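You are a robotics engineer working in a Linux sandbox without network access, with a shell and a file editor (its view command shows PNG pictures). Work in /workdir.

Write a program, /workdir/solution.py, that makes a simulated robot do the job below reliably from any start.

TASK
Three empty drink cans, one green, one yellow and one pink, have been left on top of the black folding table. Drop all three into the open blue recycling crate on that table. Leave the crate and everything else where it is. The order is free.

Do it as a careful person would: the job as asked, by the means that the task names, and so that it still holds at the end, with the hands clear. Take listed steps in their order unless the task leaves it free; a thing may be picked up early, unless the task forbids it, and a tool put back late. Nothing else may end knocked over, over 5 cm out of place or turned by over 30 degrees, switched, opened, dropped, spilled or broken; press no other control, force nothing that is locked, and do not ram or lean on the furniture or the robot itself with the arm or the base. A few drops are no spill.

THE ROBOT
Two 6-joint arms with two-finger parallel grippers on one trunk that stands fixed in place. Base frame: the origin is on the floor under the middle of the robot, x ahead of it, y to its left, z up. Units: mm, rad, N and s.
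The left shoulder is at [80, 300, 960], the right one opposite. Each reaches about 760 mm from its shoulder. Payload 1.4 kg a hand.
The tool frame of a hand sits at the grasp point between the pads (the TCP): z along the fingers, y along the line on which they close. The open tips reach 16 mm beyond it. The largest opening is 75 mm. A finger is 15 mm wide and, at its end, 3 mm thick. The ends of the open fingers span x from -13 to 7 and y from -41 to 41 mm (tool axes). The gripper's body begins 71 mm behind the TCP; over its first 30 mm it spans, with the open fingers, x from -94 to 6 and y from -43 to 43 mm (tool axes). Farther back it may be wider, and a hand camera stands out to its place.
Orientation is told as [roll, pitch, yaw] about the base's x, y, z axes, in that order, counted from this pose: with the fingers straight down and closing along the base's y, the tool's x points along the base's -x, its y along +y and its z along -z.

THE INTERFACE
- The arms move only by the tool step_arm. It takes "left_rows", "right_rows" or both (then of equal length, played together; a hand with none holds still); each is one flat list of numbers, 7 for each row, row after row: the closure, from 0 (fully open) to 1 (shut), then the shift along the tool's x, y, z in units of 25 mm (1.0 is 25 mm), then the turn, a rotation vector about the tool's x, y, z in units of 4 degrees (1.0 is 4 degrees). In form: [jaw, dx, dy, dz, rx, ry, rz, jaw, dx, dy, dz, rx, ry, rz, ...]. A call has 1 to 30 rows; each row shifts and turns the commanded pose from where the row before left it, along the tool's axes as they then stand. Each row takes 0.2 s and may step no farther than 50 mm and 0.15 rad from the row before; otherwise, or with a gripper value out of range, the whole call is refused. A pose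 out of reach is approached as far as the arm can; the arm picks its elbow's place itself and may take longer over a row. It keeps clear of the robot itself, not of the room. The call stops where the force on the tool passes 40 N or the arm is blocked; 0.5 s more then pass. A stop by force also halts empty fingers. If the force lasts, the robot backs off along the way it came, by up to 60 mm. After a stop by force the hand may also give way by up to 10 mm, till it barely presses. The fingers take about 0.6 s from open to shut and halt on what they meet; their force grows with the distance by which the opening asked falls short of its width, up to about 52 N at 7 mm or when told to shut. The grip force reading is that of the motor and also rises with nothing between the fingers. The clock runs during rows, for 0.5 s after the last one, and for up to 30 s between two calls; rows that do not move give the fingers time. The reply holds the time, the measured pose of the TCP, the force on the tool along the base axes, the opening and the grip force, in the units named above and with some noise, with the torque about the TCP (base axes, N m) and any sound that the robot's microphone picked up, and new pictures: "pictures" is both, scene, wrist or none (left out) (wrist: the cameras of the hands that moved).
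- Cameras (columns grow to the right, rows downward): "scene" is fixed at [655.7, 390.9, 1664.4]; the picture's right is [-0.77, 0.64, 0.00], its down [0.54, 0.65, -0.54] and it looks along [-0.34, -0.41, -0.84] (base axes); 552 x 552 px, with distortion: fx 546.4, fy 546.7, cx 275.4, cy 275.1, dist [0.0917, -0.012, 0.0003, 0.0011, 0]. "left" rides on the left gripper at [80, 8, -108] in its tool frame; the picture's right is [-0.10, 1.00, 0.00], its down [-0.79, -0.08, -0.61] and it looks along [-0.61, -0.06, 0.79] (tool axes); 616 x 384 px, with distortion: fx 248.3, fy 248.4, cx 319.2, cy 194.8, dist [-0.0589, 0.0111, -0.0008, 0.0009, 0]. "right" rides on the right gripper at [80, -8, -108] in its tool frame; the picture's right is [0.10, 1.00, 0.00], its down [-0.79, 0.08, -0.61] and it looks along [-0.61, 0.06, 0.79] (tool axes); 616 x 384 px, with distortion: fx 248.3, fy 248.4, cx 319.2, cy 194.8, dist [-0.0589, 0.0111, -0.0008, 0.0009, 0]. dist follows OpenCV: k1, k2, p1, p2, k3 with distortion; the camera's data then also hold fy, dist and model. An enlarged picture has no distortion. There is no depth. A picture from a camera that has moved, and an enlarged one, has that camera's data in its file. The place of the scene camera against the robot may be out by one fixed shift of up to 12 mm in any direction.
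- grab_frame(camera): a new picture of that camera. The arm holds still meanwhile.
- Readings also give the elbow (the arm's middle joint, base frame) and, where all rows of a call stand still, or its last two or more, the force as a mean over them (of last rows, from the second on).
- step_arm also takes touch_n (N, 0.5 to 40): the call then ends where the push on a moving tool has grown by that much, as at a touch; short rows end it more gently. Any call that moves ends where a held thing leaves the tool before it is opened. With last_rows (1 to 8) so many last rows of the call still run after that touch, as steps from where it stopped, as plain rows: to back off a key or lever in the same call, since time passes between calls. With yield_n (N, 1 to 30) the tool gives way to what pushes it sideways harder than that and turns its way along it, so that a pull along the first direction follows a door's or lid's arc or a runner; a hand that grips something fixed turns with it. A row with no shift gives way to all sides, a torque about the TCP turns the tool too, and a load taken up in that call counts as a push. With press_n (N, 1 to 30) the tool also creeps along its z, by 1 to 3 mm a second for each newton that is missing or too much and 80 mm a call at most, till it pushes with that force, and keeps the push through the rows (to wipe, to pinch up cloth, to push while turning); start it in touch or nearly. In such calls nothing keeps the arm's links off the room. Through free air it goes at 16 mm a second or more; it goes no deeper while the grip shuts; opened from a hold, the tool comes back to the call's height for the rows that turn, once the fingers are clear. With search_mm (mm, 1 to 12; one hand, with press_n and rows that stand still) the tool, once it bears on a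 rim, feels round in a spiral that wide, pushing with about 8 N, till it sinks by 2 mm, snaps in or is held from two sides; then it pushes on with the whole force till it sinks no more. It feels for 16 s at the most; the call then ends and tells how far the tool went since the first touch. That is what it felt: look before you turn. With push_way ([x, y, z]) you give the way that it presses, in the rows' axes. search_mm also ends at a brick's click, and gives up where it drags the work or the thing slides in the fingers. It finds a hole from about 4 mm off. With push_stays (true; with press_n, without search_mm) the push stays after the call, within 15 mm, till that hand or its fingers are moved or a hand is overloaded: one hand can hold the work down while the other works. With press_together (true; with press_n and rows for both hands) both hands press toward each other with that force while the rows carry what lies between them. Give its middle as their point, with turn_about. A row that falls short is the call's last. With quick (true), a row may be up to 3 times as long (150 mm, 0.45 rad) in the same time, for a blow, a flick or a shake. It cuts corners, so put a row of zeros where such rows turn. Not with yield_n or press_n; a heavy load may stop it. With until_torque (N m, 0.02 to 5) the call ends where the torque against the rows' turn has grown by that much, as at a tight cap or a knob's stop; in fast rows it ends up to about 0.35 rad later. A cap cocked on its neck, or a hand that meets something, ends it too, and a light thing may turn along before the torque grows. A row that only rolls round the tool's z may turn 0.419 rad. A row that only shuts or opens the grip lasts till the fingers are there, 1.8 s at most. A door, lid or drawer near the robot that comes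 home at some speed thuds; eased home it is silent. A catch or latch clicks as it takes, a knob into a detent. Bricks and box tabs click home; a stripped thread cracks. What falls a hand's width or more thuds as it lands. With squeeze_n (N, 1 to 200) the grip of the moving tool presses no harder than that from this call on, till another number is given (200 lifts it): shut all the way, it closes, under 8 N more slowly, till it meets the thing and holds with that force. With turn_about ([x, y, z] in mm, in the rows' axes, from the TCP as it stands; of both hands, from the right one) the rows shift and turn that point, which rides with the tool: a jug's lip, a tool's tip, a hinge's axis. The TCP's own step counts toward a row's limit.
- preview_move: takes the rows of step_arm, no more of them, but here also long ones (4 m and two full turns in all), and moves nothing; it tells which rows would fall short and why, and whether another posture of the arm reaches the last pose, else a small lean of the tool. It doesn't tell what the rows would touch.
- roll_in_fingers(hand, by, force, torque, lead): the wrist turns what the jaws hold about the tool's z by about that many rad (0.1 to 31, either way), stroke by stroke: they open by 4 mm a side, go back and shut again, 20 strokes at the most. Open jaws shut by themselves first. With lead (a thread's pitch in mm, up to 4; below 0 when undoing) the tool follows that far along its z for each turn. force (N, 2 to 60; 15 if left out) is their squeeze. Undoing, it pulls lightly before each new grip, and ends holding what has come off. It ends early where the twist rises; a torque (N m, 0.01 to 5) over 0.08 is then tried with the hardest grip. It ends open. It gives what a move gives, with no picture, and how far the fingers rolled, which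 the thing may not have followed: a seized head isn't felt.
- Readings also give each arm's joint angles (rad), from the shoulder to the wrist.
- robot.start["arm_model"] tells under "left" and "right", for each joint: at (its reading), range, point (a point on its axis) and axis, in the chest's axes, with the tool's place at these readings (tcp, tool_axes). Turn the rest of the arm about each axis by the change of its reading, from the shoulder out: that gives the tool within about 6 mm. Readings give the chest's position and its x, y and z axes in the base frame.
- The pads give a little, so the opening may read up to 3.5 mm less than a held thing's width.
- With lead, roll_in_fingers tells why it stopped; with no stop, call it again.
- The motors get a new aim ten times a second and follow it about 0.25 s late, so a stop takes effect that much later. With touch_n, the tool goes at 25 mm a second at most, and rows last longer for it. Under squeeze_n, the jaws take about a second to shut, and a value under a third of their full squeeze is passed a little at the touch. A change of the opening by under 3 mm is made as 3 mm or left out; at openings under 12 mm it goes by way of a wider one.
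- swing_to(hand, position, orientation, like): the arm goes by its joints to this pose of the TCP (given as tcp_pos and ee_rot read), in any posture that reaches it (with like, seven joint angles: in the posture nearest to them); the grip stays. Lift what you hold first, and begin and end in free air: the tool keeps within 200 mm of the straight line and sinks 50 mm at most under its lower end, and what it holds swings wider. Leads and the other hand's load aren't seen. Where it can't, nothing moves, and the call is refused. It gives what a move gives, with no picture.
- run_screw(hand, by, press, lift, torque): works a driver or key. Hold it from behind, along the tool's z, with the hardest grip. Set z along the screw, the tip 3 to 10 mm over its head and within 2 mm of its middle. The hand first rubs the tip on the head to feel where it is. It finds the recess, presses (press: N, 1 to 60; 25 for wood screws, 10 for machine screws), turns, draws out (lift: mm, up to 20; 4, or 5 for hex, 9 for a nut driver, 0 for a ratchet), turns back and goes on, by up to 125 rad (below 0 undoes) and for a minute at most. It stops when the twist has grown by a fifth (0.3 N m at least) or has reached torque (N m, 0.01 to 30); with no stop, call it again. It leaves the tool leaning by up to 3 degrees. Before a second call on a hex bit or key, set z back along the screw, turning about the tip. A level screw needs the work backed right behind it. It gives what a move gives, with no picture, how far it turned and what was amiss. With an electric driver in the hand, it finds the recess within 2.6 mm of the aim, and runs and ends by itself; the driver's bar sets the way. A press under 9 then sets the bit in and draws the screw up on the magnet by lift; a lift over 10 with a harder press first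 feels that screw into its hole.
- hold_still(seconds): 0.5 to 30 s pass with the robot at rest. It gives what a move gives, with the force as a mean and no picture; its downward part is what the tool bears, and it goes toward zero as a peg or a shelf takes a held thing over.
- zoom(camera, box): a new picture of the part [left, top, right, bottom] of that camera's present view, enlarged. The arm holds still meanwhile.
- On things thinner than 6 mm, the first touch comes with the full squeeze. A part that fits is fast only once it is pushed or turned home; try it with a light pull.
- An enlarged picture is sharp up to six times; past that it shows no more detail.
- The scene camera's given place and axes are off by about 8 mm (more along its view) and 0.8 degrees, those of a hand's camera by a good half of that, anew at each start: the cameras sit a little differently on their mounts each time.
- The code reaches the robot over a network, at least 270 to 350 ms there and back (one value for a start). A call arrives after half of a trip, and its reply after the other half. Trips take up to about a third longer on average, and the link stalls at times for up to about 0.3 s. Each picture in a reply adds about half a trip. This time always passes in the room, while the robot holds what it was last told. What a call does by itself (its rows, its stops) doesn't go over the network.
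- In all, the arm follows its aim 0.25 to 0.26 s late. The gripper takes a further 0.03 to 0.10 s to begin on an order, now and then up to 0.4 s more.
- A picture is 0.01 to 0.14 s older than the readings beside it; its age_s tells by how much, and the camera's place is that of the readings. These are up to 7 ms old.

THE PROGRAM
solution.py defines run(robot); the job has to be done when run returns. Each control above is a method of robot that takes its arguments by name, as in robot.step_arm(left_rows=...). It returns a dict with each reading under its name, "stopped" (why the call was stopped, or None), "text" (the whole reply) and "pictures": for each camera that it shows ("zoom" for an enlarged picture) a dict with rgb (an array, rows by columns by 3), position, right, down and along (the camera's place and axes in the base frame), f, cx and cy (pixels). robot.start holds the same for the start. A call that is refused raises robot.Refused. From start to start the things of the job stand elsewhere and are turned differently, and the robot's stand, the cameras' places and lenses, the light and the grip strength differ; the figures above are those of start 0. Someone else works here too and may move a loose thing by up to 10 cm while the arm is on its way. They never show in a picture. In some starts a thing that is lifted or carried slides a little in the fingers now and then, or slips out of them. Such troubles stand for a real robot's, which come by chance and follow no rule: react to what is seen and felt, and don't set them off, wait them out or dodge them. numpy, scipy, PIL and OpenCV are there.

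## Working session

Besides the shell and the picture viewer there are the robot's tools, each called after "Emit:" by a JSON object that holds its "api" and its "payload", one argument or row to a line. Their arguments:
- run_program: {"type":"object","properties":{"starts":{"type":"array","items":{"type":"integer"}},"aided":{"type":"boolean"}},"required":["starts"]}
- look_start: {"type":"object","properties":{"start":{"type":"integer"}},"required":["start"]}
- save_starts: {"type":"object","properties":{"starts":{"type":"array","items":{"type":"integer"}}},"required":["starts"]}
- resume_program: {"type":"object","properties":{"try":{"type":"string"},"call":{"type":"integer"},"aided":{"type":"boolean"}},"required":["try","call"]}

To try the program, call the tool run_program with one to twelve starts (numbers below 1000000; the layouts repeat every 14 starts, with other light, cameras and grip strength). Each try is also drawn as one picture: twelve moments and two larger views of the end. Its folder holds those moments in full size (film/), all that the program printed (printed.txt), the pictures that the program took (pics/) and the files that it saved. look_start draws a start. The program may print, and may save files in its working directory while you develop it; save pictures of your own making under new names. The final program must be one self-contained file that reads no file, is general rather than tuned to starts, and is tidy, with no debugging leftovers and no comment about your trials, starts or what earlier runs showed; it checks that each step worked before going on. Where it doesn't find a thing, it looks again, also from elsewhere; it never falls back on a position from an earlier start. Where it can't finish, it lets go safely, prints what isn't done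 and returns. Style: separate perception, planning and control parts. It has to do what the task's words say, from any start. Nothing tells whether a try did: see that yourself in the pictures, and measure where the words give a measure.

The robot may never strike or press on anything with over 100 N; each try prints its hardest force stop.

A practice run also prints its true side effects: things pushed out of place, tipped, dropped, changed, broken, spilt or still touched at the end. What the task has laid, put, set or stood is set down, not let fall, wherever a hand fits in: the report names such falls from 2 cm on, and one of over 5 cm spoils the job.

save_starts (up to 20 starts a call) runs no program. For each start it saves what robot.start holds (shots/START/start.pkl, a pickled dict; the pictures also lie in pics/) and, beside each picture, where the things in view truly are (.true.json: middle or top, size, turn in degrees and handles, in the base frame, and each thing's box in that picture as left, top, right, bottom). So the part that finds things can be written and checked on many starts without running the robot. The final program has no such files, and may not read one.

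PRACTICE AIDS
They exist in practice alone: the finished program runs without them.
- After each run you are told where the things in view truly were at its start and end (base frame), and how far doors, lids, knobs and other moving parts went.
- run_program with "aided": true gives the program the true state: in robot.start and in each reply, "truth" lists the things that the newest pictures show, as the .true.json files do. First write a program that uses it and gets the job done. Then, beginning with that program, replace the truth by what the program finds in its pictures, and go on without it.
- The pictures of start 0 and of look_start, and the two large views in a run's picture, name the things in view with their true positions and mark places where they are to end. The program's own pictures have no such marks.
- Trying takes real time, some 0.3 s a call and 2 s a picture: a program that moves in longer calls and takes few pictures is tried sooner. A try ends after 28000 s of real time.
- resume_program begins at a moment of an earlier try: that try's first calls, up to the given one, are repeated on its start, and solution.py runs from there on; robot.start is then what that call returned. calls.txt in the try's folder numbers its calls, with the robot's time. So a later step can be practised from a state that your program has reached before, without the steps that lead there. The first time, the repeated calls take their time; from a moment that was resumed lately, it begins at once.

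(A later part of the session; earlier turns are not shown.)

View /workdir/tmp/a.png

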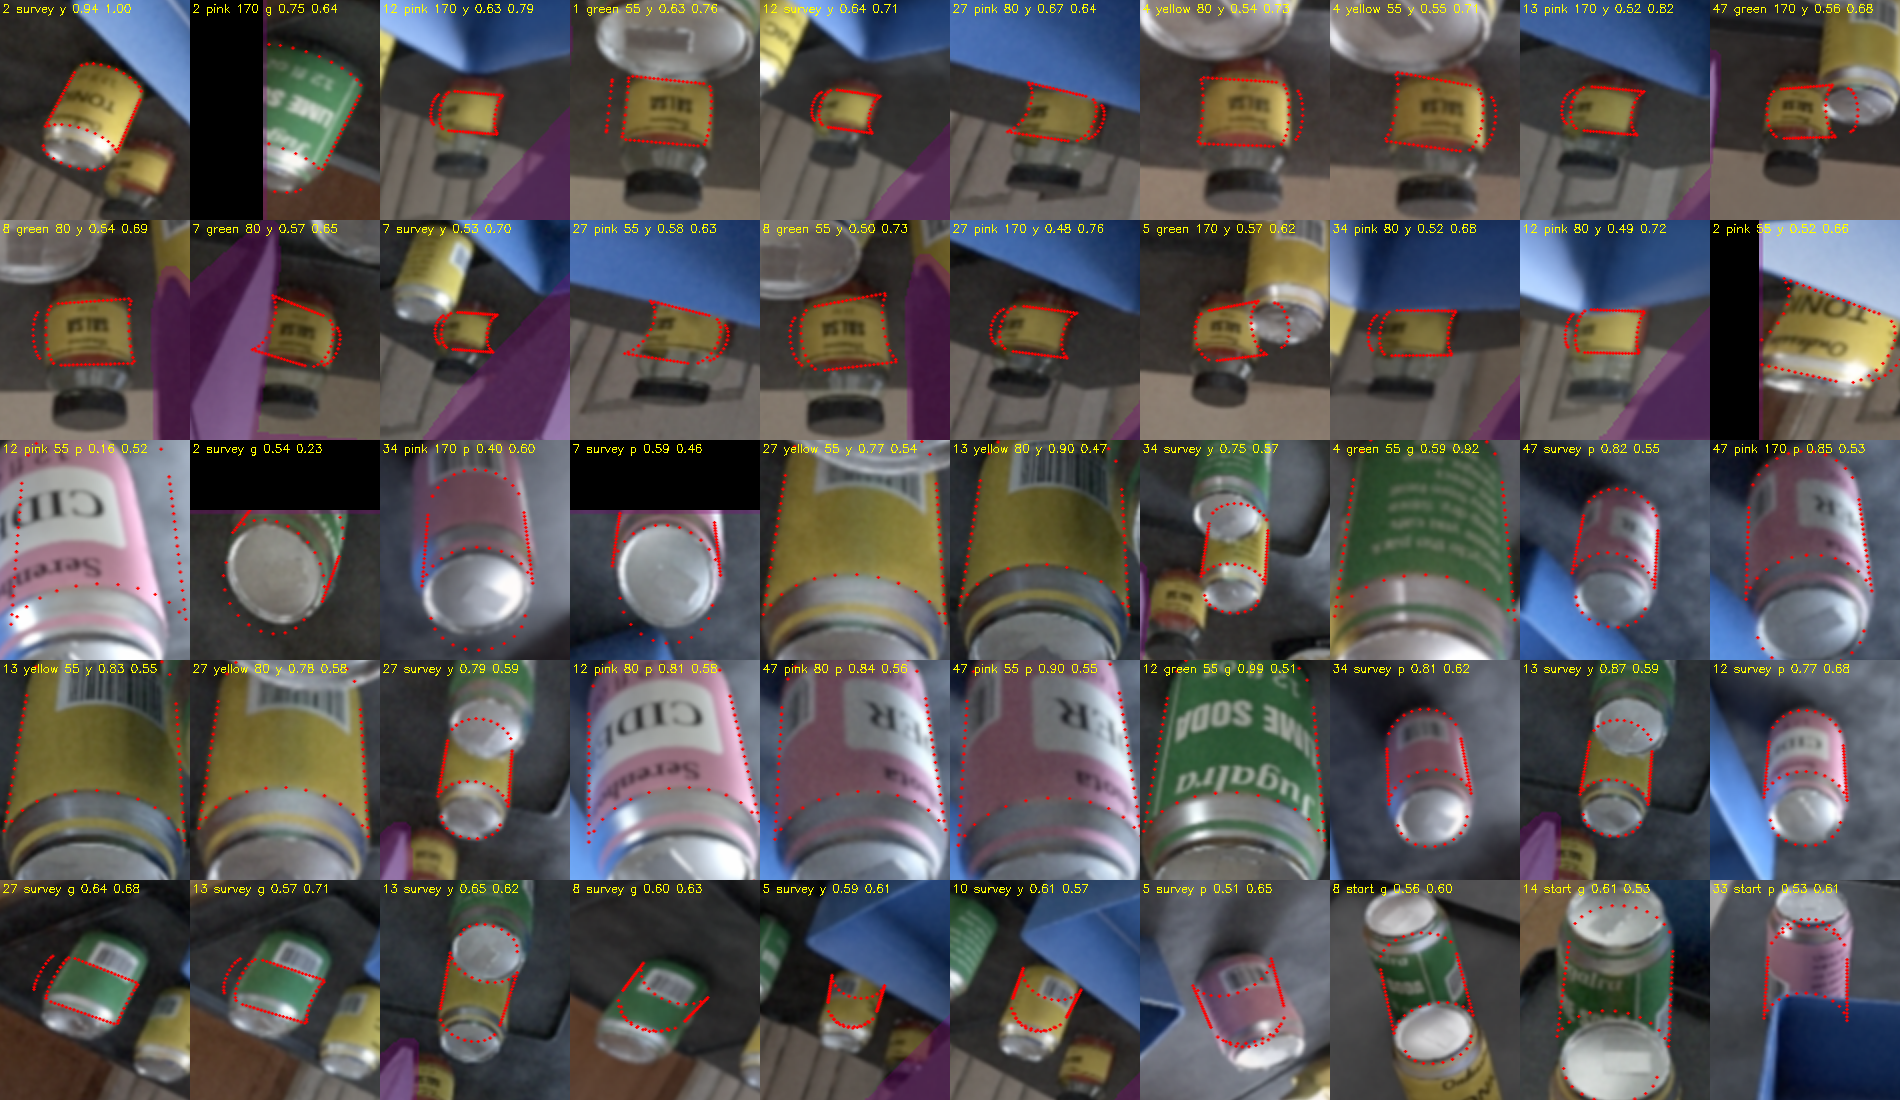

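```bash
cd /workdir && ls src tmp && cat src/1_head.py && cat src/2_perception.py
```

```text
src:
1_head.py
2_perception.py

tmp:
a.png
b.png
canviews.pkl
data.py
ev.py
fing.py
fing2.py
fit.pkl
g_left.png
g_right.png
h.png
kin.py
m0.png
m1.png
m2.png
m3.png
mont.py
pink_left.png
pink_scene.png
sets.pkl
stats.py
t1.py
t2.py
t3.py
t4.py
t5.py
"""Put the green, the yellow and the pink drink can into the blue crate.

The hand cameras find the cans and the crate by fitting their known shapes to
the pictures. A can leaves the open fingers only a few millimetres, so each
camera is calibrated against its own fingers and the hand closes in by sight.

Parts: perception (pictures to poses), planning (poses to hand poses),
control (hand poses to robot calls) and the job that ties them together.
Lengths are in mm and angles in rad, in the base frame unless told otherwise.
"""
import itertools
from dataclasses import dataclass

import cv2
import numpy as np
from scipy.spatial.transform import Rotation

HANDS = ("left", "right")
COLOURS = ("green", "yellow", "pink")
UP = np.array([0.0, 0.0, 1.0])

TABLE_Z = 740.0
FLOOR_Z = 744.0                 # the floor of the crate, and that of the tray
WORK_AREA = ((230.0, 850.0), (-620.0, 620.0))
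CAN_RADIUS = 33.0
CAN_HALF = 61.0                 # half of the can's height
LID_RADIUS = 27.1
LABEL = (-40.0, 44.8)           # the coloured band, along the axis from the middle
CRATE_HALF = 125.0
CRATE_WALL = 5.0
CRATE_HEIGHT = 100.0
CRATE_CORNER = 15.0
RIM_Z = TABLE_Z + CRATE_HEIGHT
FULL_OPENING = 75.0


def unit(v):
    return v / np.maximum(np.linalg.norm(v, axis=-1, keepdims=True), 1e-9)


def turn(rotvec):
    return Rotation.from_rotvec(rotvec).as_matrix()


def rotvec(matrix):
    return Rotation.from_matrix(matrix).as_rotvec()


def swing(a, b):
    """The smallest rotation that takes the direction a to the direction b."""
    normal = np.cross(a, b)
    return turn(unit(normal) * np.arctan2(np.linalg.norm(normal), a @ b))


@dataclass
class Pose:
    """A place and three axes (the columns of a rotation matrix)."""
    place: np.ndarray
    axes: np.ndarray

    def __matmul__(self, other):
        return Pose(self.apply(other.place), self.axes @ other.axes)

    def apply(self, points):
        return points @ self.axes.T + self.place

    def local(self, points):
        return (points - self.place) @ self.axes

    def inverse(self):
        return Pose(-self.place @ self.axes, self.axes.T)

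    def shifted(self, by):
        return Pose(self.place + by, self.axes)

    def turned(self, matrix, about):
        return Pose(about + matrix @ (self.place - about), matrix @ self.axes)

    @property
    def z(self):
        return self.axes[:, 2]


# ------------------------------------------------------------------ perception

# Soft limits (rise from, full from, full to, fall to) of hue, saturation and value.
COLOUR_LIMITS = {
    "green": ((75, 95, 165, 182), (0.18, 0.30, 2, 3), (0.04, 0.08, 2, 3)),
    "yellow": ((30, 37, 62, 72), (0.30, 0.44, 2, 3), (0.09, 0.16, 2, 3)),
    "pink": ((262, 290, 362, 374), (0.10, 0.20, 0.48, 0.60), (0.14, 0.22, 2, 3)),
    "blue": ((203, 211, 229, 238), (0.38, 0.52, 2, 3), (0.05, 0.11, 2, 3)),
}

# Edges of the open gripper in the left tool's frame; the right one is its mirror image.
FINGER_EDGES = (((-9.4, 37.5, 13.5), (-38.8, 37.5, -30.0), 14),
                ((4.9, 40.3, 14.0), (7.9, 43.1, -16.1), 6),
                ((7.9, 43.1, -16.1), (10.3, 53.3, -47.0), 10),
                ((4.5, 37.5, 8.0), (10.5, 37.5, -52.0), 8))
SLIDE_EDGES = (((6.3, -57.0, -62.7), (6.3, -42.0, -62.7), 5),
               ((7.3, 8.0, -65.4), (7.3, 25.0, -65.4), 5))
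# Corners of a finger, with y counted from its inner face, and of the gripper's body.
FINGER_HULL = np.array([(5, 0, 17), (5, 3, 17), (-9, 0, 16), (11, 0, -64), (11, 22, -64),
                        (11, 19, -48), (-62, 0, -64)], float)
BODY_HULL = np.array(list(itertools.product((9, -94), (-62, 62), (-64, -100))), float)


class View:
    """One picture with the pose of its camera (x right, y down, z ahead)."""

    def __init__(self, picture, camera=None, tool=None, opening=FULL_OPENING):
        self.camera = camera or self.given_camera(picture)
        self.tool = tool
        self.lean = 0.07 if tool else 0.015      # how far the camera's axes may be off
        self.focal = np.array([picture["f"], picture.get("fy", picture["f"])])
        self.centre = np.array([picture["cx"], picture["cy"]])
        self.distortion = picture.get("dist", np.zeros(5))
        self.rgb = cv2.GaussianBlur(picture["rgb"].astype(np.float32) / 255, (0, 0), 0.8)
        self.hsv = cv2.cvtColor(self.rgb, cv2.COLOR_RGB2HSV)
        self.pale = (np.interp(self.hsv[..., 1], (0.2, 0.35), (1, 0))
                     * np.interp(self.hsv[..., 2], (0.15, 0.3), (0, 1)))
        self.clear = np.zeros(self.rgb.shape[:2], np.uint8)
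        self.clear[2:-2, 2:-2] = 1
        if tool is not None and opening is not None:
            for side in (1, -1):
                self.hide(tool.apply((FINGER_HULL + [0, opening / 2, 0]) * [1, side, 1]))
            self.hide(tool.apply(BODY_HULL))

    @staticmethod
    def given_camera(picture):
        axes = np.column_stack([picture[k] for k in ("right", "down", "along")])
        return Pose(np.array(picture["position"], float), Rotation.from_matrix(axes).as_matrix())

    def project(self, points):
        """Pixels of points; what lies behind or far beside the camera lands outside."""
        p = self.camera.local(points)
        depth = np.maximum(p[..., 2], 1e-3)
        x, y = np.clip(p[..., 0] / depth, -2, 2), np.clip(p[..., 1] / depth, -2, 2)
        k1, k2, p1, p2, k3 = self.distortion
        r2 = x * x + y * y
        k = 1 + r2 * (k1 + r2 * (k2 + r2 * k3))
        return self.centre + self.focal * np.stack(
            [x * k + 2 * p1 * x * y + p2 * (r2 + 2 * x * x),
             y * k + p1 * (r2 + 2 * y * y) + 2 * p2 * x * y], -1)

    def hide(self, corners):
        """Marks what lies behind a convex body as not seen."""
        hull = cv2.convexHull(np.round(self.project(corners)).astype(np.int32))
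        cv2.fillConvexPoly(self.clear, hull, 0)
        cv2.polylines(self.clear, [hull], True, 0, 3)

    def colour(self, name):
        """How well each pixel fits a colour, from 0 to 1."""
        hue, saturation, value = cv2.split(self.hsv)
        channels = (np.where(hue < 20, hue + 360, hue), saturation, value)
        fits = [np.interp(c, limits, (0, 1, 1, 0)) for c, limits in zip(channels, COLOUR_LIMITS[name])]
        return np.prod(fits, 0).astype(np.float32)

    def nearest(self, image, pixels):
        columns = np.clip(pixels[..., 0] + 0.5, 0, image.shape[1] - 1).astype(int)
        rows = np.clip(pixels[..., 1] + 0.5, 0, image.shape[0] - 1).astype(int)
        return image[rows, columns]

    def mean(self, image, points, doubt):
        """Mean of an image at sets of points; a point that isn't seen counts as `doubt` of a zero."""
        pixels = self.project(points)
        seen = self.nearest(self.clear, pixels)
        total = (self.nearest(image, pixels) * seen).sum(-1)
        return total / (seen.sum(-1) * (1 - doubt) + doubt * seen.shape[-1])


def sample(image, pixels):
    return cv2.remap(image, pixels.astype(np.float32), None, cv2.INTER_LINEAR,
                     borderMode=cv2.BORDER_REPLICATE)


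def edge_normals(view, points, along, outward):
    """Pixels of edge points and the edges' normals in the picture."""
    pixels = view.project(points)
    normals = unit(view.project(points + along) - pixels)[:, ::-1] * [1, -1]
    side = ((view.project(points + outward) - pixels) * normals).sum(1)
    return pixels, normals * np.where(side < 0, -1, 1)[:, None]


def fit_edges(view, pose, outline, strength, prior, spread, reaches):
    """Moves a rigid outline onto the edges of a picture.

    outline(pose) gives points, the edge's direction and the outward direction;
    strength(pixels, normals) tells how strong an edge is, with 1 for a clear one.
    `spread` is how far the pose may lie from `prior` (three shifts, three turns).
    Returns the pose and the share of the outline that lies on edges.
    """
    for reach in reaches:
        points, along, outward = outline(pose)
        pixels, normals = edge_normals(view, points, along, outward)
        seen = view.nearest(view.clear, pixels) > 0
        if seen.sum() < 12:
            return pose, 0.0
        points, pixels, normals = points[seen], pixels[seen], normals[seen]
        steps = np.arange(-reach, reach + 0.01, 0.25)
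        probes = pixels[:, None] + steps[:, None] * normals[:, None]
        profile = strength(probes, normals[:, None]) * view.nearest(view.clear, probes)
        best = (profile * (1 - 0.5 * (steps / reach) ** 2)).argmax(1)
        peak = profile[np.arange(len(best)), best]
        crest = np.maximum(profile - 0.7 * peak[:, None], 0) * (abs(steps - steps[best, None]) < 2)
        offsets = crest @ steps / (crest.sum(1) + 1e-9)
        found = np.clip(peak * 2 - 0.2, 0, 1)

        slope = np.stack([((view.project(points + e) - pixels) * normals).sum(1) for e in np.eye(3)], 1)
        jacobian = np.hstack([slope, np.cross(points - pose.place, slope)])
        drift = np.r_[pose.place - prior.place, rotvec(pose.axes @ prior.axes.T)]
        stiffness = 1 / np.square(spread)
        change = np.zeros(6)
        for tolerance in (reach, reach / 2, reach / 3, reach / 4):
            weights = found / (1 + ((offsets - jacobian @ change) / tolerance) ** 2) ** 2 * 2 / reach
            change = np.linalg.solve(jacobian.T @ (jacobian * weights[:, None]) + np.diag(stiffness),
                                     jacobian.T @ (weights * offsets) - stiffness * drift)
        pose = Pose(pose.place + change[:3], turn(change[3:]) @ pose.axes)
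    on_edge = found * (abs(offsets - jacobian @ change) < 1.0)
    return pose, on_edge.sum() / (seen.sum() + 0.3 * (~seen).sum())


def colour_edges(view, inside):
    """An edge strength for the outline of a thing whose colour is `inside`."""
    tint = inside - inside.mean()
    tint /= max(tint @ tint, 1e-4)

    def strength(pixels, normals):
        fall = sample(view.rgb, pixels - normals) - sample(view.rgb, pixels + normals)
        return 1.5 * np.clip(fall @ tint, 0, 1) + np.linalg.norm(fall, axis=-1) / np.linalg.norm(inside)
    return strength


class HandCamera:
    """A hand's camera, whose mount is measured from where the open fingers show.

    The gripper's edges stay put from picture to picture while the background
    changes, so they stand out in the mean of all pictures' gradients.
    """

    def __init__(self, hand):
        mirror = np.array([1, 1 if hand == "left" else -1, 1])
        edges = [(np.multiply(a, (1, s, 1)), np.multiply(b, (1, s, 1)), n)
                 for a, b, n in FINGER_EDGES for s in (1, -1)] + list(SLIDE_EDGES)
        self.points = mirror * np.vstack([np.linspace(a, b, 2 * n + 1)[1::2] for a, b, n in edges])
        self.along = mirror * np.vstack([[unit(np.subtract(b, a))] * n for a, b, n in edges])
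        self.gradients = []
        self.given = self.mount = None

    def view(self, picture, tool, opening):
        if self.given is None:
            self.given = self.mount = tool.inverse() @ View.given_camera(picture)
        if opening > FULL_OPENING - 1 and len(self.gradients) < 8:
            self.calibrate(View(picture, self.given))
        return View(picture, tool @ self.mount, tool, opening)

    def calibrate(self, view):
        image = np.sqrt(view.rgb * 255 + 4)
        gx, gy = cv2.Sobel(image, -1, 1, 0) / 8, cv2.Sobel(image, -1, 0, 1) / 8
        tensor = np.stack([(gx * gx).sum(2), (gx * gy).sum(2), (gy * gy).sum(2)], -1)
        self.gradients.append(tensor / (np.sqrt(tensor[..., :1] + tensor[..., 2:]) + 0.1) ** 1.3)
        tensor = np.mean(self.gradients, 0)

        def across(values, normals):
            nx, ny = normals[..., 0], normals[..., 1]
            return 3 * (values[..., 0] * nx * nx + 2 * values[..., 1] * nx * ny + values[..., 2] * ny * ny)

        def outline(pose):
            return pose.apply(self.points), self.along @ pose.axes.T, np.zeros_like(self.points)

        still = Pose(np.zeros(3), np.eye(3))
        normals = edge_normals(view, *outline(still))[1]
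        shifts = np.array(list(itertools.product(np.arange(-16.5, 17, 1.5), repeat=3)))
        values = view.nearest(cv2.GaussianBlur(tensor, (0, 0), 1.2), view.project(self.points + shifts[:, None]))
        scores = np.sqrt(np.maximum(across(values, normals), 0)).mean(1)
        pose, self.support = fit_edges(view, still.shifted(shifts[scores.argmax()]), outline,
                            lambda pixels, normals: across(sample(tensor, pixels), normals),
                            still, [5, 5, 5, 0.006, 0.006, 0.006], (4, 3, 2, 2))
        self.mount = pose.inverse() @ self.given


@dataclass
class Sighting:
    """A thing's pose as one view shows it, and how well the shape fitted (0 to 1)."""
    pose: Pose
    quality: float
    view: View


def can_surface(eye, middles, axes, spots):
    """Points of cans as seen from `eye`, for spots (side, height, radius).

    A side of 0 faces the eye, 1 and -1 are the can's outline, 2 is its back.
    """
    towards = eye - middles
    towards -= axes * (towards * axes).sum(-1, keepdims=True)
    limb = np.arccos(CAN_RADIUS / np.maximum(np.linalg.norm(towards, axis=-1, keepdims=True), CAN_RADIUS + 5))
    front = unit(towards)[..., None, :]
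    side, height, radius = np.transpose(spots)
    angle = np.where(abs(side) <= 1, side * limb, side * np.pi / 2)[..., None]
    radial = np.cos(angle) * front + np.sin(angle) * np.cross(axes[..., None, :], front)
    return middles[..., None, :] + height[:, None] * axes[..., None, :] + radius[:, None] * radial, radial


def spots(sides, heights, radius):
    return [(side, height, radius) for side in sides for height in heights]


LABEL_ENDS = spots(np.linspace(-0.7, 0.7, 6), (LABEL[0] + 5, LABEL[1] - 5), CAN_RADIUS)
LABEL_MIDDLE = spots(np.linspace(-0.7, 0.7, 5), np.linspace(*LABEL, 6)[1:-1], CAN_RADIUS)
OFF_LABEL = (spots((-1, 1), np.linspace(*LABEL, 6)[1:-1], CAN_RADIUS + 7)
             + spots((-0.5, 0, 0.5), (LABEL[0] - 8, CAN_HALF - 2), CAN_RADIUS))
ON_LID = spots((-1.5, -0.5, 0.5, 1.5), (CAN_HALF,), 0.65 * LID_RADIUS) + [(0, CAN_HALF, 0)]


def can_outline(eye, pose):
    """The four edges of the label and the part of the lid's rim that stands against the background."""
    axis = pose.z
    lid_in_view = (eye - pose.place) @ axis > CAN_HALF
    arc = np.linspace(-0.75, 0.75, 11)
    parts = []
    points, radial = can_surface(eye, pose.place, axis, spots((-1, 1), np.linspace(*LABEL, 20)[1:-1], CAN_RADIUS))
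    parts.append((points, np.broadcast_to(axis, points.shape), radial))
    rim = (arc * 1.3 + 2 if lid_in_view else arc, CAN_HALF, LID_RADIUS, 1)
    for sides, height, radius, sign in ((arc, LABEL[0], CAN_RADIUS, -1), (arc, LABEL[1], CAN_RADIUS, 1), rim):
        points, radial = can_surface(eye, pose.place, axis, spots(sides, (height,), radius))
        parts.append((points, np.cross(axis, radial), np.broadcast_to(sign * axis, points.shape)))
    return [np.vstack(part) for part in zip(*parts)]


def can_likeness(view, colour, middles, axes):
    """How well the colours in a picture fit cans at these poses.

    The label's ends are plain, its middle may carry white patches, the colour
    stops at its edges, and the lid is silver.
    """
    eye = view.camera.place

    def mean(image, where, doubt):
        return view.mean(image, can_surface(eye, middles, axes, where)[0], doubt)

    ends = mean(colour, LABEL_ENDS, 0.35)
    middle = mean(np.maximum(colour, 0.6 * view.pale), LABEL_MIDDLE, 0.35)
    label = np.minimum(1.6 * ends, 0.4 * ends + 0.6 * middle) - 1.3 * mean(colour, OFF_LABEL, 0.1)
    facing = np.interp((unit(eye - middles - CAN_HALF * axes) * axes).sum(-1), (0.05, 0.25), (0, 1))
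    return label * (0.9 + facing * (0.6 * mean(view.pale, ON_LID, 0.3) - 0.5))


def refine_can(view, colour, guess, spread):
    """Fits a can that lies near `guess`: first by its colour, then by its edges."""
    middle, axis = guess.place, guess.z
    dice = np.random.default_rng(0)
    for size in (1.0, 0.6, 0.3):
        middles = middle + size * dice.normal(size=(300, 3)) * np.minimum(spread[:3], 8)
        axes = unit(axis + size * dice.normal(size=(300, 3)) * np.minimum(spread[3:], 0.1).mean() * 0.7)
        best = np.argsort(can_likeness(view, colour, middles, axes))[-15:]
        middle, axis = middles[best].mean(0), unit(axes[best].mean(0))
    pixels = view.project(can_surface(view.camera.place, middle, axis, LABEL_ENDS + LABEL_MIDDLE)[0])
    weights = view.nearest(colour, pixels) ** 2 + 1e-6
    strength = colour_edges(view, np.average(view.nearest(view.rgb, pixels), 0, weights))
    reach = np.clip(6 * view.focal[0] / np.linalg.norm(middle - view.camera.place), 3, 7)
    pose, support = fit_edges(view, Pose(middle, swing(guess.z, axis) @ guess.axes),
                              lambda pose: can_outline(view.camera.place, pose), strength,
                              guess, spread, (reach, reach, 3, 3, 2, 2))
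    likeness = can_likeness(view, colour, pose.place, pose.z)
    s = Sighting(pose, float(support * np.clip(likeness / 0.75, 0, 1)), view)
    s.parts = (support, likeness)
    return s


def grid(step, near=None, radius=None):
    """Places (x, y) all over the work area, or round a place."""
    places = np.array(list(itertools.product(*(np.arange(*span, step) for span in WORK_AREA))))
    return places if near is None else places[np.linalg.norm(places - near[:2], axis=1) < radius]


def find_can(view, name, near=None, radius=None):
    """The likeliest standing or lying can of a colour in a view, or None."""
    colour = view.colour(name) * view.clear
    nearby = cv2.blur(colour, (21, 21))
    places = grid(9, near, radius)
    lean = view.lean
    guesses = []
    for height, axes, spread in (
            (CAN_HALF, [UP], [50, 50, 200 * lean + 8, lean, lean, 0.05]),
            (CAN_RADIUS, [(np.cos(a), np.sin(a), 0) for a in np.arange(24) * np.pi / 12],
             [50, 50, 200 * lean + 8, lean + 0.03, lean + 0.03, 0.5])):
        middles = np.c_[places, np.full(len(places), (TABLE_Z + FLOOR_Z) / 2 + height)]
        hints = view.nearest(nearby, view.project(middles + UP * (CAN_RADIUS - height)))
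        middles = middles[hints > 0.12]
        middles, axes = np.repeat(middles, len(axes), 0), np.tile(axes, (len(middles), 1))
        scores = can_likeness(view, colour, middles, axes)
        for _ in range(3):
            if len(scores) and scores.max() > 0.15:
                best = scores.argmax()
                guesses.append((Pose(middles[best], swing(UP, axes[best])), np.array(spread)))
                scores[np.linalg.norm(middles - middles[best], axis=1) < 50] = 0
    sightings = [refine_can(view, colour, *guess) for guess in guesses]
    view.all = sightings
    return max(sightings, key=lambda s: s.quality, default=None)


def crate_ring(count):
    """Points round the crate's plan, with their outward normals."""
    flat = CRATE_HALF - CRATE_CORNER
    points = [(CRATE_HALF, y, 0) for y in np.linspace(-flat, flat, count)]
    points.append((flat + CRATE_CORNER * 0.5 ** 0.5, flat + CRATE_CORNER * 0.5 ** 0.5, 0))
    normals = [(1, 0, 0)] * count + [(0.5 ** 0.5, 0.5 ** 0.5, 0)]
    quarters = [turn(UP * k * np.pi / 2).T for k in range(4)]
    return np.vstack([points @ q for q in quarters]), np.vstack([normals @ q for q in quarters])


def crate_outline(eye, pose, count=16):
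    """The crate's silhouette: the foot of the walls that face the eye, the rim of the others."""
    ring, normals = crate_ring(count)
    eye = pose.local(eye)
    facing = ((eye - ring) * normals).sum(1) > 0
    lift = np.where(facing, -1, 1)[:, None] * UP
    parts = [(ring + lift * CRATE_HEIGHT / 2, np.cross(UP, normals), normals + lift)]
    for k in np.flatnonzero(facing != np.roll(facing, 1)):
        corner = (CRATE_HALF - CRATE_CORNER) * np.sign(ring[k])
        sight = unit((corner - eye) * [1, 1, 0])
        outward = np.cross(UP, sight)
        outward *= np.sign(outward @ normals[k] + outward @ normals[k - 1])
        points = corner + CRATE_CORNER * outward + np.linspace(-0.4, 0.4, count // 2)[:, None] * UP * CRATE_HEIGHT
        parts.append((points, np.broadcast_to(UP, points.shape), np.broadcast_to(outward, points.shape)))
    points, along, outward = (np.vstack(part) for part in zip(*parts))
    return pose.apply(points), along @ pose.axes.T, outward @ pose.axes.T


def find_crate(view, near=None, radius=None):
    """The crate in a view (its middle and its axes), or None."""
    blue = cv2.morphologyEx(view.colour("blue"), cv2.MORPH_CLOSE, np.ones((7, 7), np.uint8))
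    if (blue * view.clear).sum() < 500:
        return None
    eye = view.camera.place
    ring, normals = crate_ring(4)
    middles = np.pad(grid(14, near, radius), ((0, 0), (0, 1))) + UP * (TABLE_Z + CRATE_HEIGHT / 2)
    guesses = []
    for yaw in np.arange(9) * np.pi / 18:
        axes = turn(UP * yaw)
        points, outward = middles[:, None] + ring @ axes.T, normals @ axes.T
        lift = np.where(((eye - points) * outward).sum(-1) > 0, -1, 1)[..., None] * UP
        points += lift * CRATE_HEIGHT / 2
        margin = 10 * (outward + lift)
        scores = view.mean(blue, points - margin, 0.2) - view.mean(blue, points + margin, 0.1)
        guesses.append((scores.max(), Pose(middles[scores.argmax()], axes)))

    def outline(pose):
        return crate_outline(eye, pose)

    def mask_edges(pixels, normals):
        return np.maximum(sample(soft, pixels - normals) - sample(soft, pixels + normals), 0) * 1.5

    def fine_edges(pixels, normals):
        return mask_edges(pixels, normals) + sharp_edges(pixels, normals)

    soft = cv2.GaussianBlur(blue, (0, 0), 1.2)
    sharp_edges = colour_edges(view, view.rgb[blue > 0.5].mean(0))
    spread = [80, 80, 200 * view.lean + 8, view.lean, view.lean, 0.5]
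    sightings = []
    for _, guess in sorted(guesses, key=lambda g: -g[0])[:3]:
        pose, _ = fit_edges(view, guess, outline, mask_edges, guess, spread, (24, 18, 14, 10, 6, 4))
        pose, support = fit_edges(view, pose, outline, fine_edges, guess, spread, (3, 3, 3))
        sightings.append(Sighting(pose, float(support), view))
    return max(sightings, key=lambda s: s.quality)
```

```bash
cd /workdir && cat solution.py && cat tmp/ev.py && cat tmp/t5.py && cat tmp/data.py && cat tmp/kin.py
```

```text
import pickle
import numpy as np
from scipy.spatial.transform import Rotation as Rot
R0=np.diag([-1.,1,-1])
def pose(r,h):
    return np.array(r[h+'_tcp_pos']), Rot.from_euler('xyz',r[h+'_ee_rot']).as_matrix()@R0
def orient(yaw,tilt):
    return Rot.from_euler('xyz',[0,-tilt,yaw]).as_matrix()@R0
def ik(p,R,sy):
    W=p-166.3*R[:,2]-44*R[:,0]-[60,sy,960]
    u=np.array([W[0],W[1],0]);u/=np.linalg.norm(u);n=np.array([-u[1],u[0],0])
    f=np.cross(R[:,2],n);f/=np.linalg.norm(f);d=np.cross(n,f)
    J=W-74*d;r=np.array([J@u-20,J[2]]);D=np.linalg.norm(r)
    if D>505: return None
    g=np.arccos((D*D-264**2-252.2**2)/(2*264*252.2))
    q2=np.arctan2(*r)-np.arctan2(252.2*np.sin(g),264+252.2*np.cos(g))
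    q4=np.pi-np.arctan2(d@u,-d[2])-q2-g-.24
    if abs(q4)>1.5: return None
    return q2,g+.24,q4
LOG=[]
class Arm:
    def __init__(s,robot,h):
        s.robot=robot;s.h=h;s.p,s.R=pose(robot.start,h);s.jaw=0
    def go(s,p,R=None,step=40,pics=None,hold=1,tag='',**kw):
        R=s.R if R is None else R
        p=np.array(p,float)
        rv=Rot.from_matrix(s.R.T@R).as_rotvec()
        n=int(max(1,np.ceil(np.linalg.norm(p-s.p)/step),np.ceil(np.linalg.norm(rv)/0.12)))
        rows=[];Rc=s.R
        for i in range(n):
            rows+=[s.jaw,*(Rc.T@(p-s.p)/n/25),*(rv/n/np.radians(4))]
            Rc=Rc@Rot.from_rotvec(rv/n).as_matrix()
        rows+=[s.jaw,0,0,0,0,0,0]*hold
        if pics: kw['pictures']=pics
        r=s.robot.step_arm(**{s.h+'_rows':[float(v) for v in rows]},**kw)
        s.p,s.R=p,R
        pm,Rm=pose(r,s.h)
        bad=[l for l in r['text'].split('\n') if 'reach' in l or 'itself' in l]
        if bad or r['stopped'] or np.linalg.norm(pm-p)>8:
            print(tag,s.h,'t',r['t'],'cmd',p.round(1),'err',(pm-p).round(1),r['stopped'],bad)
        if bad or r['stopped']: s.p,s.R=pm,Rm
        if pics: LOG.append((tag,s.h,p,R,dict(r)))
        return r
def upd(S,r):
    for t in r.get('truth') or []:
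        if t['name']=='empty can':
            c=np.array(t['centre']);k=min(('green','yellow','pink'),key=lambda k:(abs((S['yaw'][k]-t['yaw']+180)%360-180)))
            if np.linalg.norm(S[k]-c)>3: print('moved',k,S[k],c,'t',r['t'],r['left_tcp_pos'],r['right_tcp_pos'])
            S[k]=c
        if t['name']=='recycling crate':
            c=np.array(t.get('centre',t.get('top')))
            if 'crate' in S and np.linalg.norm((S['crate']-c)[:2])>3: print('moved crate',S['crate'],c,r['t'])
            S['crate']=c
def run(robot):
    T=robot.start['truth']
    cans=[t for t in T if t['name']=='empty can']
    S={k:np.array(t['centre']) for k,t in zip(('green','yellow','pink'),cans)}
    S['yaw']={k:t['yaw'] for k,t in zip(('green','yellow','pink'),cans)}
    upd(S,robot.start)
    LOG.append(('start','left',None,None,dict(robot.start)))
    A={h:Arm(robot,h) for h in ('left','right')}
    def survey(h,pics):
        sg=1 if h=='left' else -1
        upd(S,A[h].go([310,sg*270,1100],orient(-sg*0.2,np.radians(20)),pics=pics,tag='survey'))
    survey('left','wrist');survey('right','both')
    for h,sy,ks in (('left',300,['pink']),('right',-300,['green','yellow'])):
        a=A[h]
        for k in ks:
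            for d in (170,80,55):
                c=S[k];g=c+[0,0,31]
                yaw=np.arctan2(c[1]-sy,c[0]-60)
                th=next(t for t in (25,30,35,40,45,50,55) if ik(g,orient(yaw,np.radians(t)),sy))
                R=orient(yaw,np.radians(th))
                if d==55 and th>30: continue
                upd(S,a.go(g-(d+(8 if d==55 else 0))*R[:,2],R,pics='wrist',tag=f'{k} {d}'))
            a.go(a.p+[0,0,70])
        c=S['crate'];yaw=np.arctan2(c[1]-sy,c[0]-60);u=np.array([np.cos(yaw),np.sin(yaw),0])
        g=np.r_[c[:2],975]-u*60
        th=next(t for t in (25,30,35,40,45,50,55) if ik(g,orient(yaw,np.radians(t)),sy))
        upd(S,a.go(g-u*90+[0,0,30],orient(yaw,np.radians(th)),pics='wrist',tag='crate far'))
        upd(S,a.go(g,orient(yaw,np.radians(th)),pics='both',tag='crate'))
        survey(h,None)
    pickle.dump(LOG,open('log.pkl','wb'))
import pickle,glob,sys,time,numpy as np,cv2
src=''.join(open(f).read() for f in sorted(glob.glob('/workdir/src/[12]_*.py')))
exec(compile(src,'src','exec'))
R0=np.diag([-1.,1,-1])
def tool_of(r,h): return Pose(np.array(r[h+'_tcp_pos']),Rotation.from_euler('xyz',r[h+'_ee_rot']).as_matrix()@R0)
from data import truth as layout
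def views(d):
    i=int(d.split('start')[1]);T=layout(i)
    cams={h:HandCamera(h) for h in HANDS}
    for tag,h,p,R,r in pickle.load(open(d+'/log.pkl','rb')):
        T=dict(T)
        for t in r['truth']:
            if t['name']=='empty can':
                c=np.array(t['centre']);k=min(COLOURS,key=lambda k:np.linalg.norm(T[k]-c));T[k]=c
        for c,P in r['pictures'].items():
            v=View(P) if c=='scene' else cams[c].view(P,tool_of(r,c),r[c+'_opening'])
            v.cam=cams.get(c)
            yield tag,c,v,T,r
def draw(v,outs,scale=1):
    im=(np.clip(v.rgb,0,1)**0.75*255).astype(np.uint8)[...,::-1].copy()
    im[v.clear==0]=im[v.clear==0]*0.7+np.array([40,0,40])
    im=cv2.resize(im,None,fx=scale,fy=scale,interpolation=cv2.INTER_CUBIC)
    for pts,col in outs:
        for p in v.project(pts): cv2.circle(im,(int((p[0]+.5)*scale*8-4),int((p[1]+.5)*scale*8-4)),8,col,-1,cv2.LINE_AA,3)
    return im
def sheet(ims,out,cols):
    h=max(i.shape[0] for i in ims);w=max(i.shape[1] for i in ims)
    W=np.zeros((h*((len(ims)+cols-1)//cols),w*cols,3),np.uint8)
    for j,i in enumerate(ims): W[h*(j//cols):h*(j//cols)+i.shape[0],w*(j%cols):w*(j%cols)+i.shape[1]]=i
    cv2.imwrite(out,W)
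np.set_printoptions(precision=1,suppress=True,linewidth=200)
from ev import *
from data import start
from multiprocessing import Pool
cv2.setNumThreads(1)
def crop(v,s,txt):
    u=np.clip(v.project(s.pose.place),0,600).astype(int);im=draw(v,[(can_outline(v.camera.place,s.pose)[0],(0,0,255))],2)
    im=cv2.copyMakeBorder(im,200,200,200,200,cv2.BORDER_CONSTANT)[u[1]*2+90:u[1]*2+310,u[0]*2+105:u[0]*2+295].copy()
    if im.size: cv2.putText(im,txt,(2,12),0,.38,(0,255,255),1)
    return im
def one(d):
    out=[]
    if isinstance(d,int):
        it=[('start','scene',View(start(d)['pictures']['scene']),layout(d),None)];nm=str(d)
    else: it=views(d);nm=d.split('start')[1]
    for tag,c,v,T,r in it:
        if (c=='scene')!=isinstance(d,int) or (tag=='start' and c!='scene') or tag.startswith('crate'): continue
        for k in COLOURS:
            find_can(v,k)
            good=[s for s in v.all if np.linalg.norm(v.project(s.pose.place)-v.project(T[k]))<(v.focal[0]*(0.13 if c!='scene' else .045)+v.focal[0]*(15 if c!='scene' else 0)/np.linalg.norm(T[k]-v.camera.place))]
            up=[s for s in good if s.pose.z[2]>.9];ly=[s for s in good if s.pose.z[2]<=.9];bad=[s for s in v.all if all(s is not g for g in good)]
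            kind='scene' if c=='scene' else ('own survey' if (c=='left')==(k=='pink') else 'other survey') if tag=='survey' else 'close' if k in tag else None
            for lab,L in (('true',up),('lying',ly),('false',bad)):
                if lab!='false' and not kind: continue
                s=max(L,key=lambda s:s.quality,default=None)
                out.append((kind if lab!='false' else c=='scene',lab,k,s.quality if s else 0,crop(v,s,f'{nm} {tag} {k[0]} {s.parts[0]:.2f} {s.parts[1]:.2f}') if s else None))
    return out
if __name__=='__main__':
    with Pool(2) as p: R=sum(p.map(one,sorted(glob.glob('../runs/006_*'))+list(range(80)),1),[])
    for kind in ('scene','own survey','other survey','close',True,False):
        for lab in ('true','lying','false'):
            for k in COLOURS:
                q=[r[3] for r in R if r[:3]==(kind,lab,k)]
                if q: print(kind,lab,k,len(q),np.percentile(q,[0,5,25,50,75,95,100]).round(2).tolist())
    ok=lambda r:r[4] is not None and r[4].size
    ims=[r[4] for r in sorted((r for r in R if r[1]=='false' and ok(r)),key=lambda r:-r[3])[:20]]
    ims+=[r[4] for r in sorted((r for r in R if r[1]=='true' and r[0] in('own survey','close') and ok(r)),key=lambda r:r[3])[:20]]
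    ims+=[r[4] for r in sorted((r for r in R if r[1]=='lying' and ok(r)),key=lambda r:-r[3])[:10]]
    sheet(ims,'a.png',10)
import pickle,json,numpy as np
def start(i): return pickle.load(open(f'/workdir/shots/{i}/start.pkl','rb'))
def things(i,c='scene'): return json.load(open(f'/workdir/shots/{i}/pics/000_{c}.true.json'))['things']
def truth(i):
    """layout truth merged over the starts that share it"""
    out={}
    for j in range(i%14,80,14):
        T=things(j)
        cans=[t for t in T if t['name']=='empty can']
        if len(cans)==3:
            for k,t in zip(('green','yellow','pink'),cans): out[k]=np.array(t['centre'])
        for t in T:
            if t['name']=='recycling crate' and 'centre' in t: out['crate']=np.array(t['centre'][:2]+[np.radians(t['yaw'])])
            elif t['name']=='recycling crate': out['crate']=np.array(t['top'][:2]+[np.radians(t['yaw'])])
            elif t['name'] not in('empty can',): out[t['name']]=np.array(t['centre'])
    return out
import numpy as np
from scipy.spatial.transform import Rotation as Rot
R0=np.diag([-1.,1,-1])
def orient(yaw,tilt):
    return Rot.from_euler('xyz',[0,-tilt,yaw]).as_matrix()@R0
def fk(m,q):
    R=np.eye(3);p=np.zeros(3);pts=[]
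    for i in range(7):
        a=np.array(m['axis'][i]);c=np.array(m['point'][i])
        pts.append(R@c+p)
        Ri=Rot.from_rotvec(a*(q[i]-m['at'][i])).as_matrix()
        p=p+R@(c-Ri@c);R=R@Ri
    return R@np.array(m['tcp'])+p+[0,0,960],R@np.array(m['tool_axes']).T,np.array(pts)+[0,0,960]
if __name__=='__main__':
    from data import *
    for i in (0,1,5):
      for h in ('left','right'):
        m=start(i)['arm_model'][h]
        p,R,pts=fk(m,[0,0,0,np.pi/2,np.pi/2,np.pi/2,0])
        print(i,h,p.round(1),R.round(3).tolist(),pts.round(1).tolist())
```

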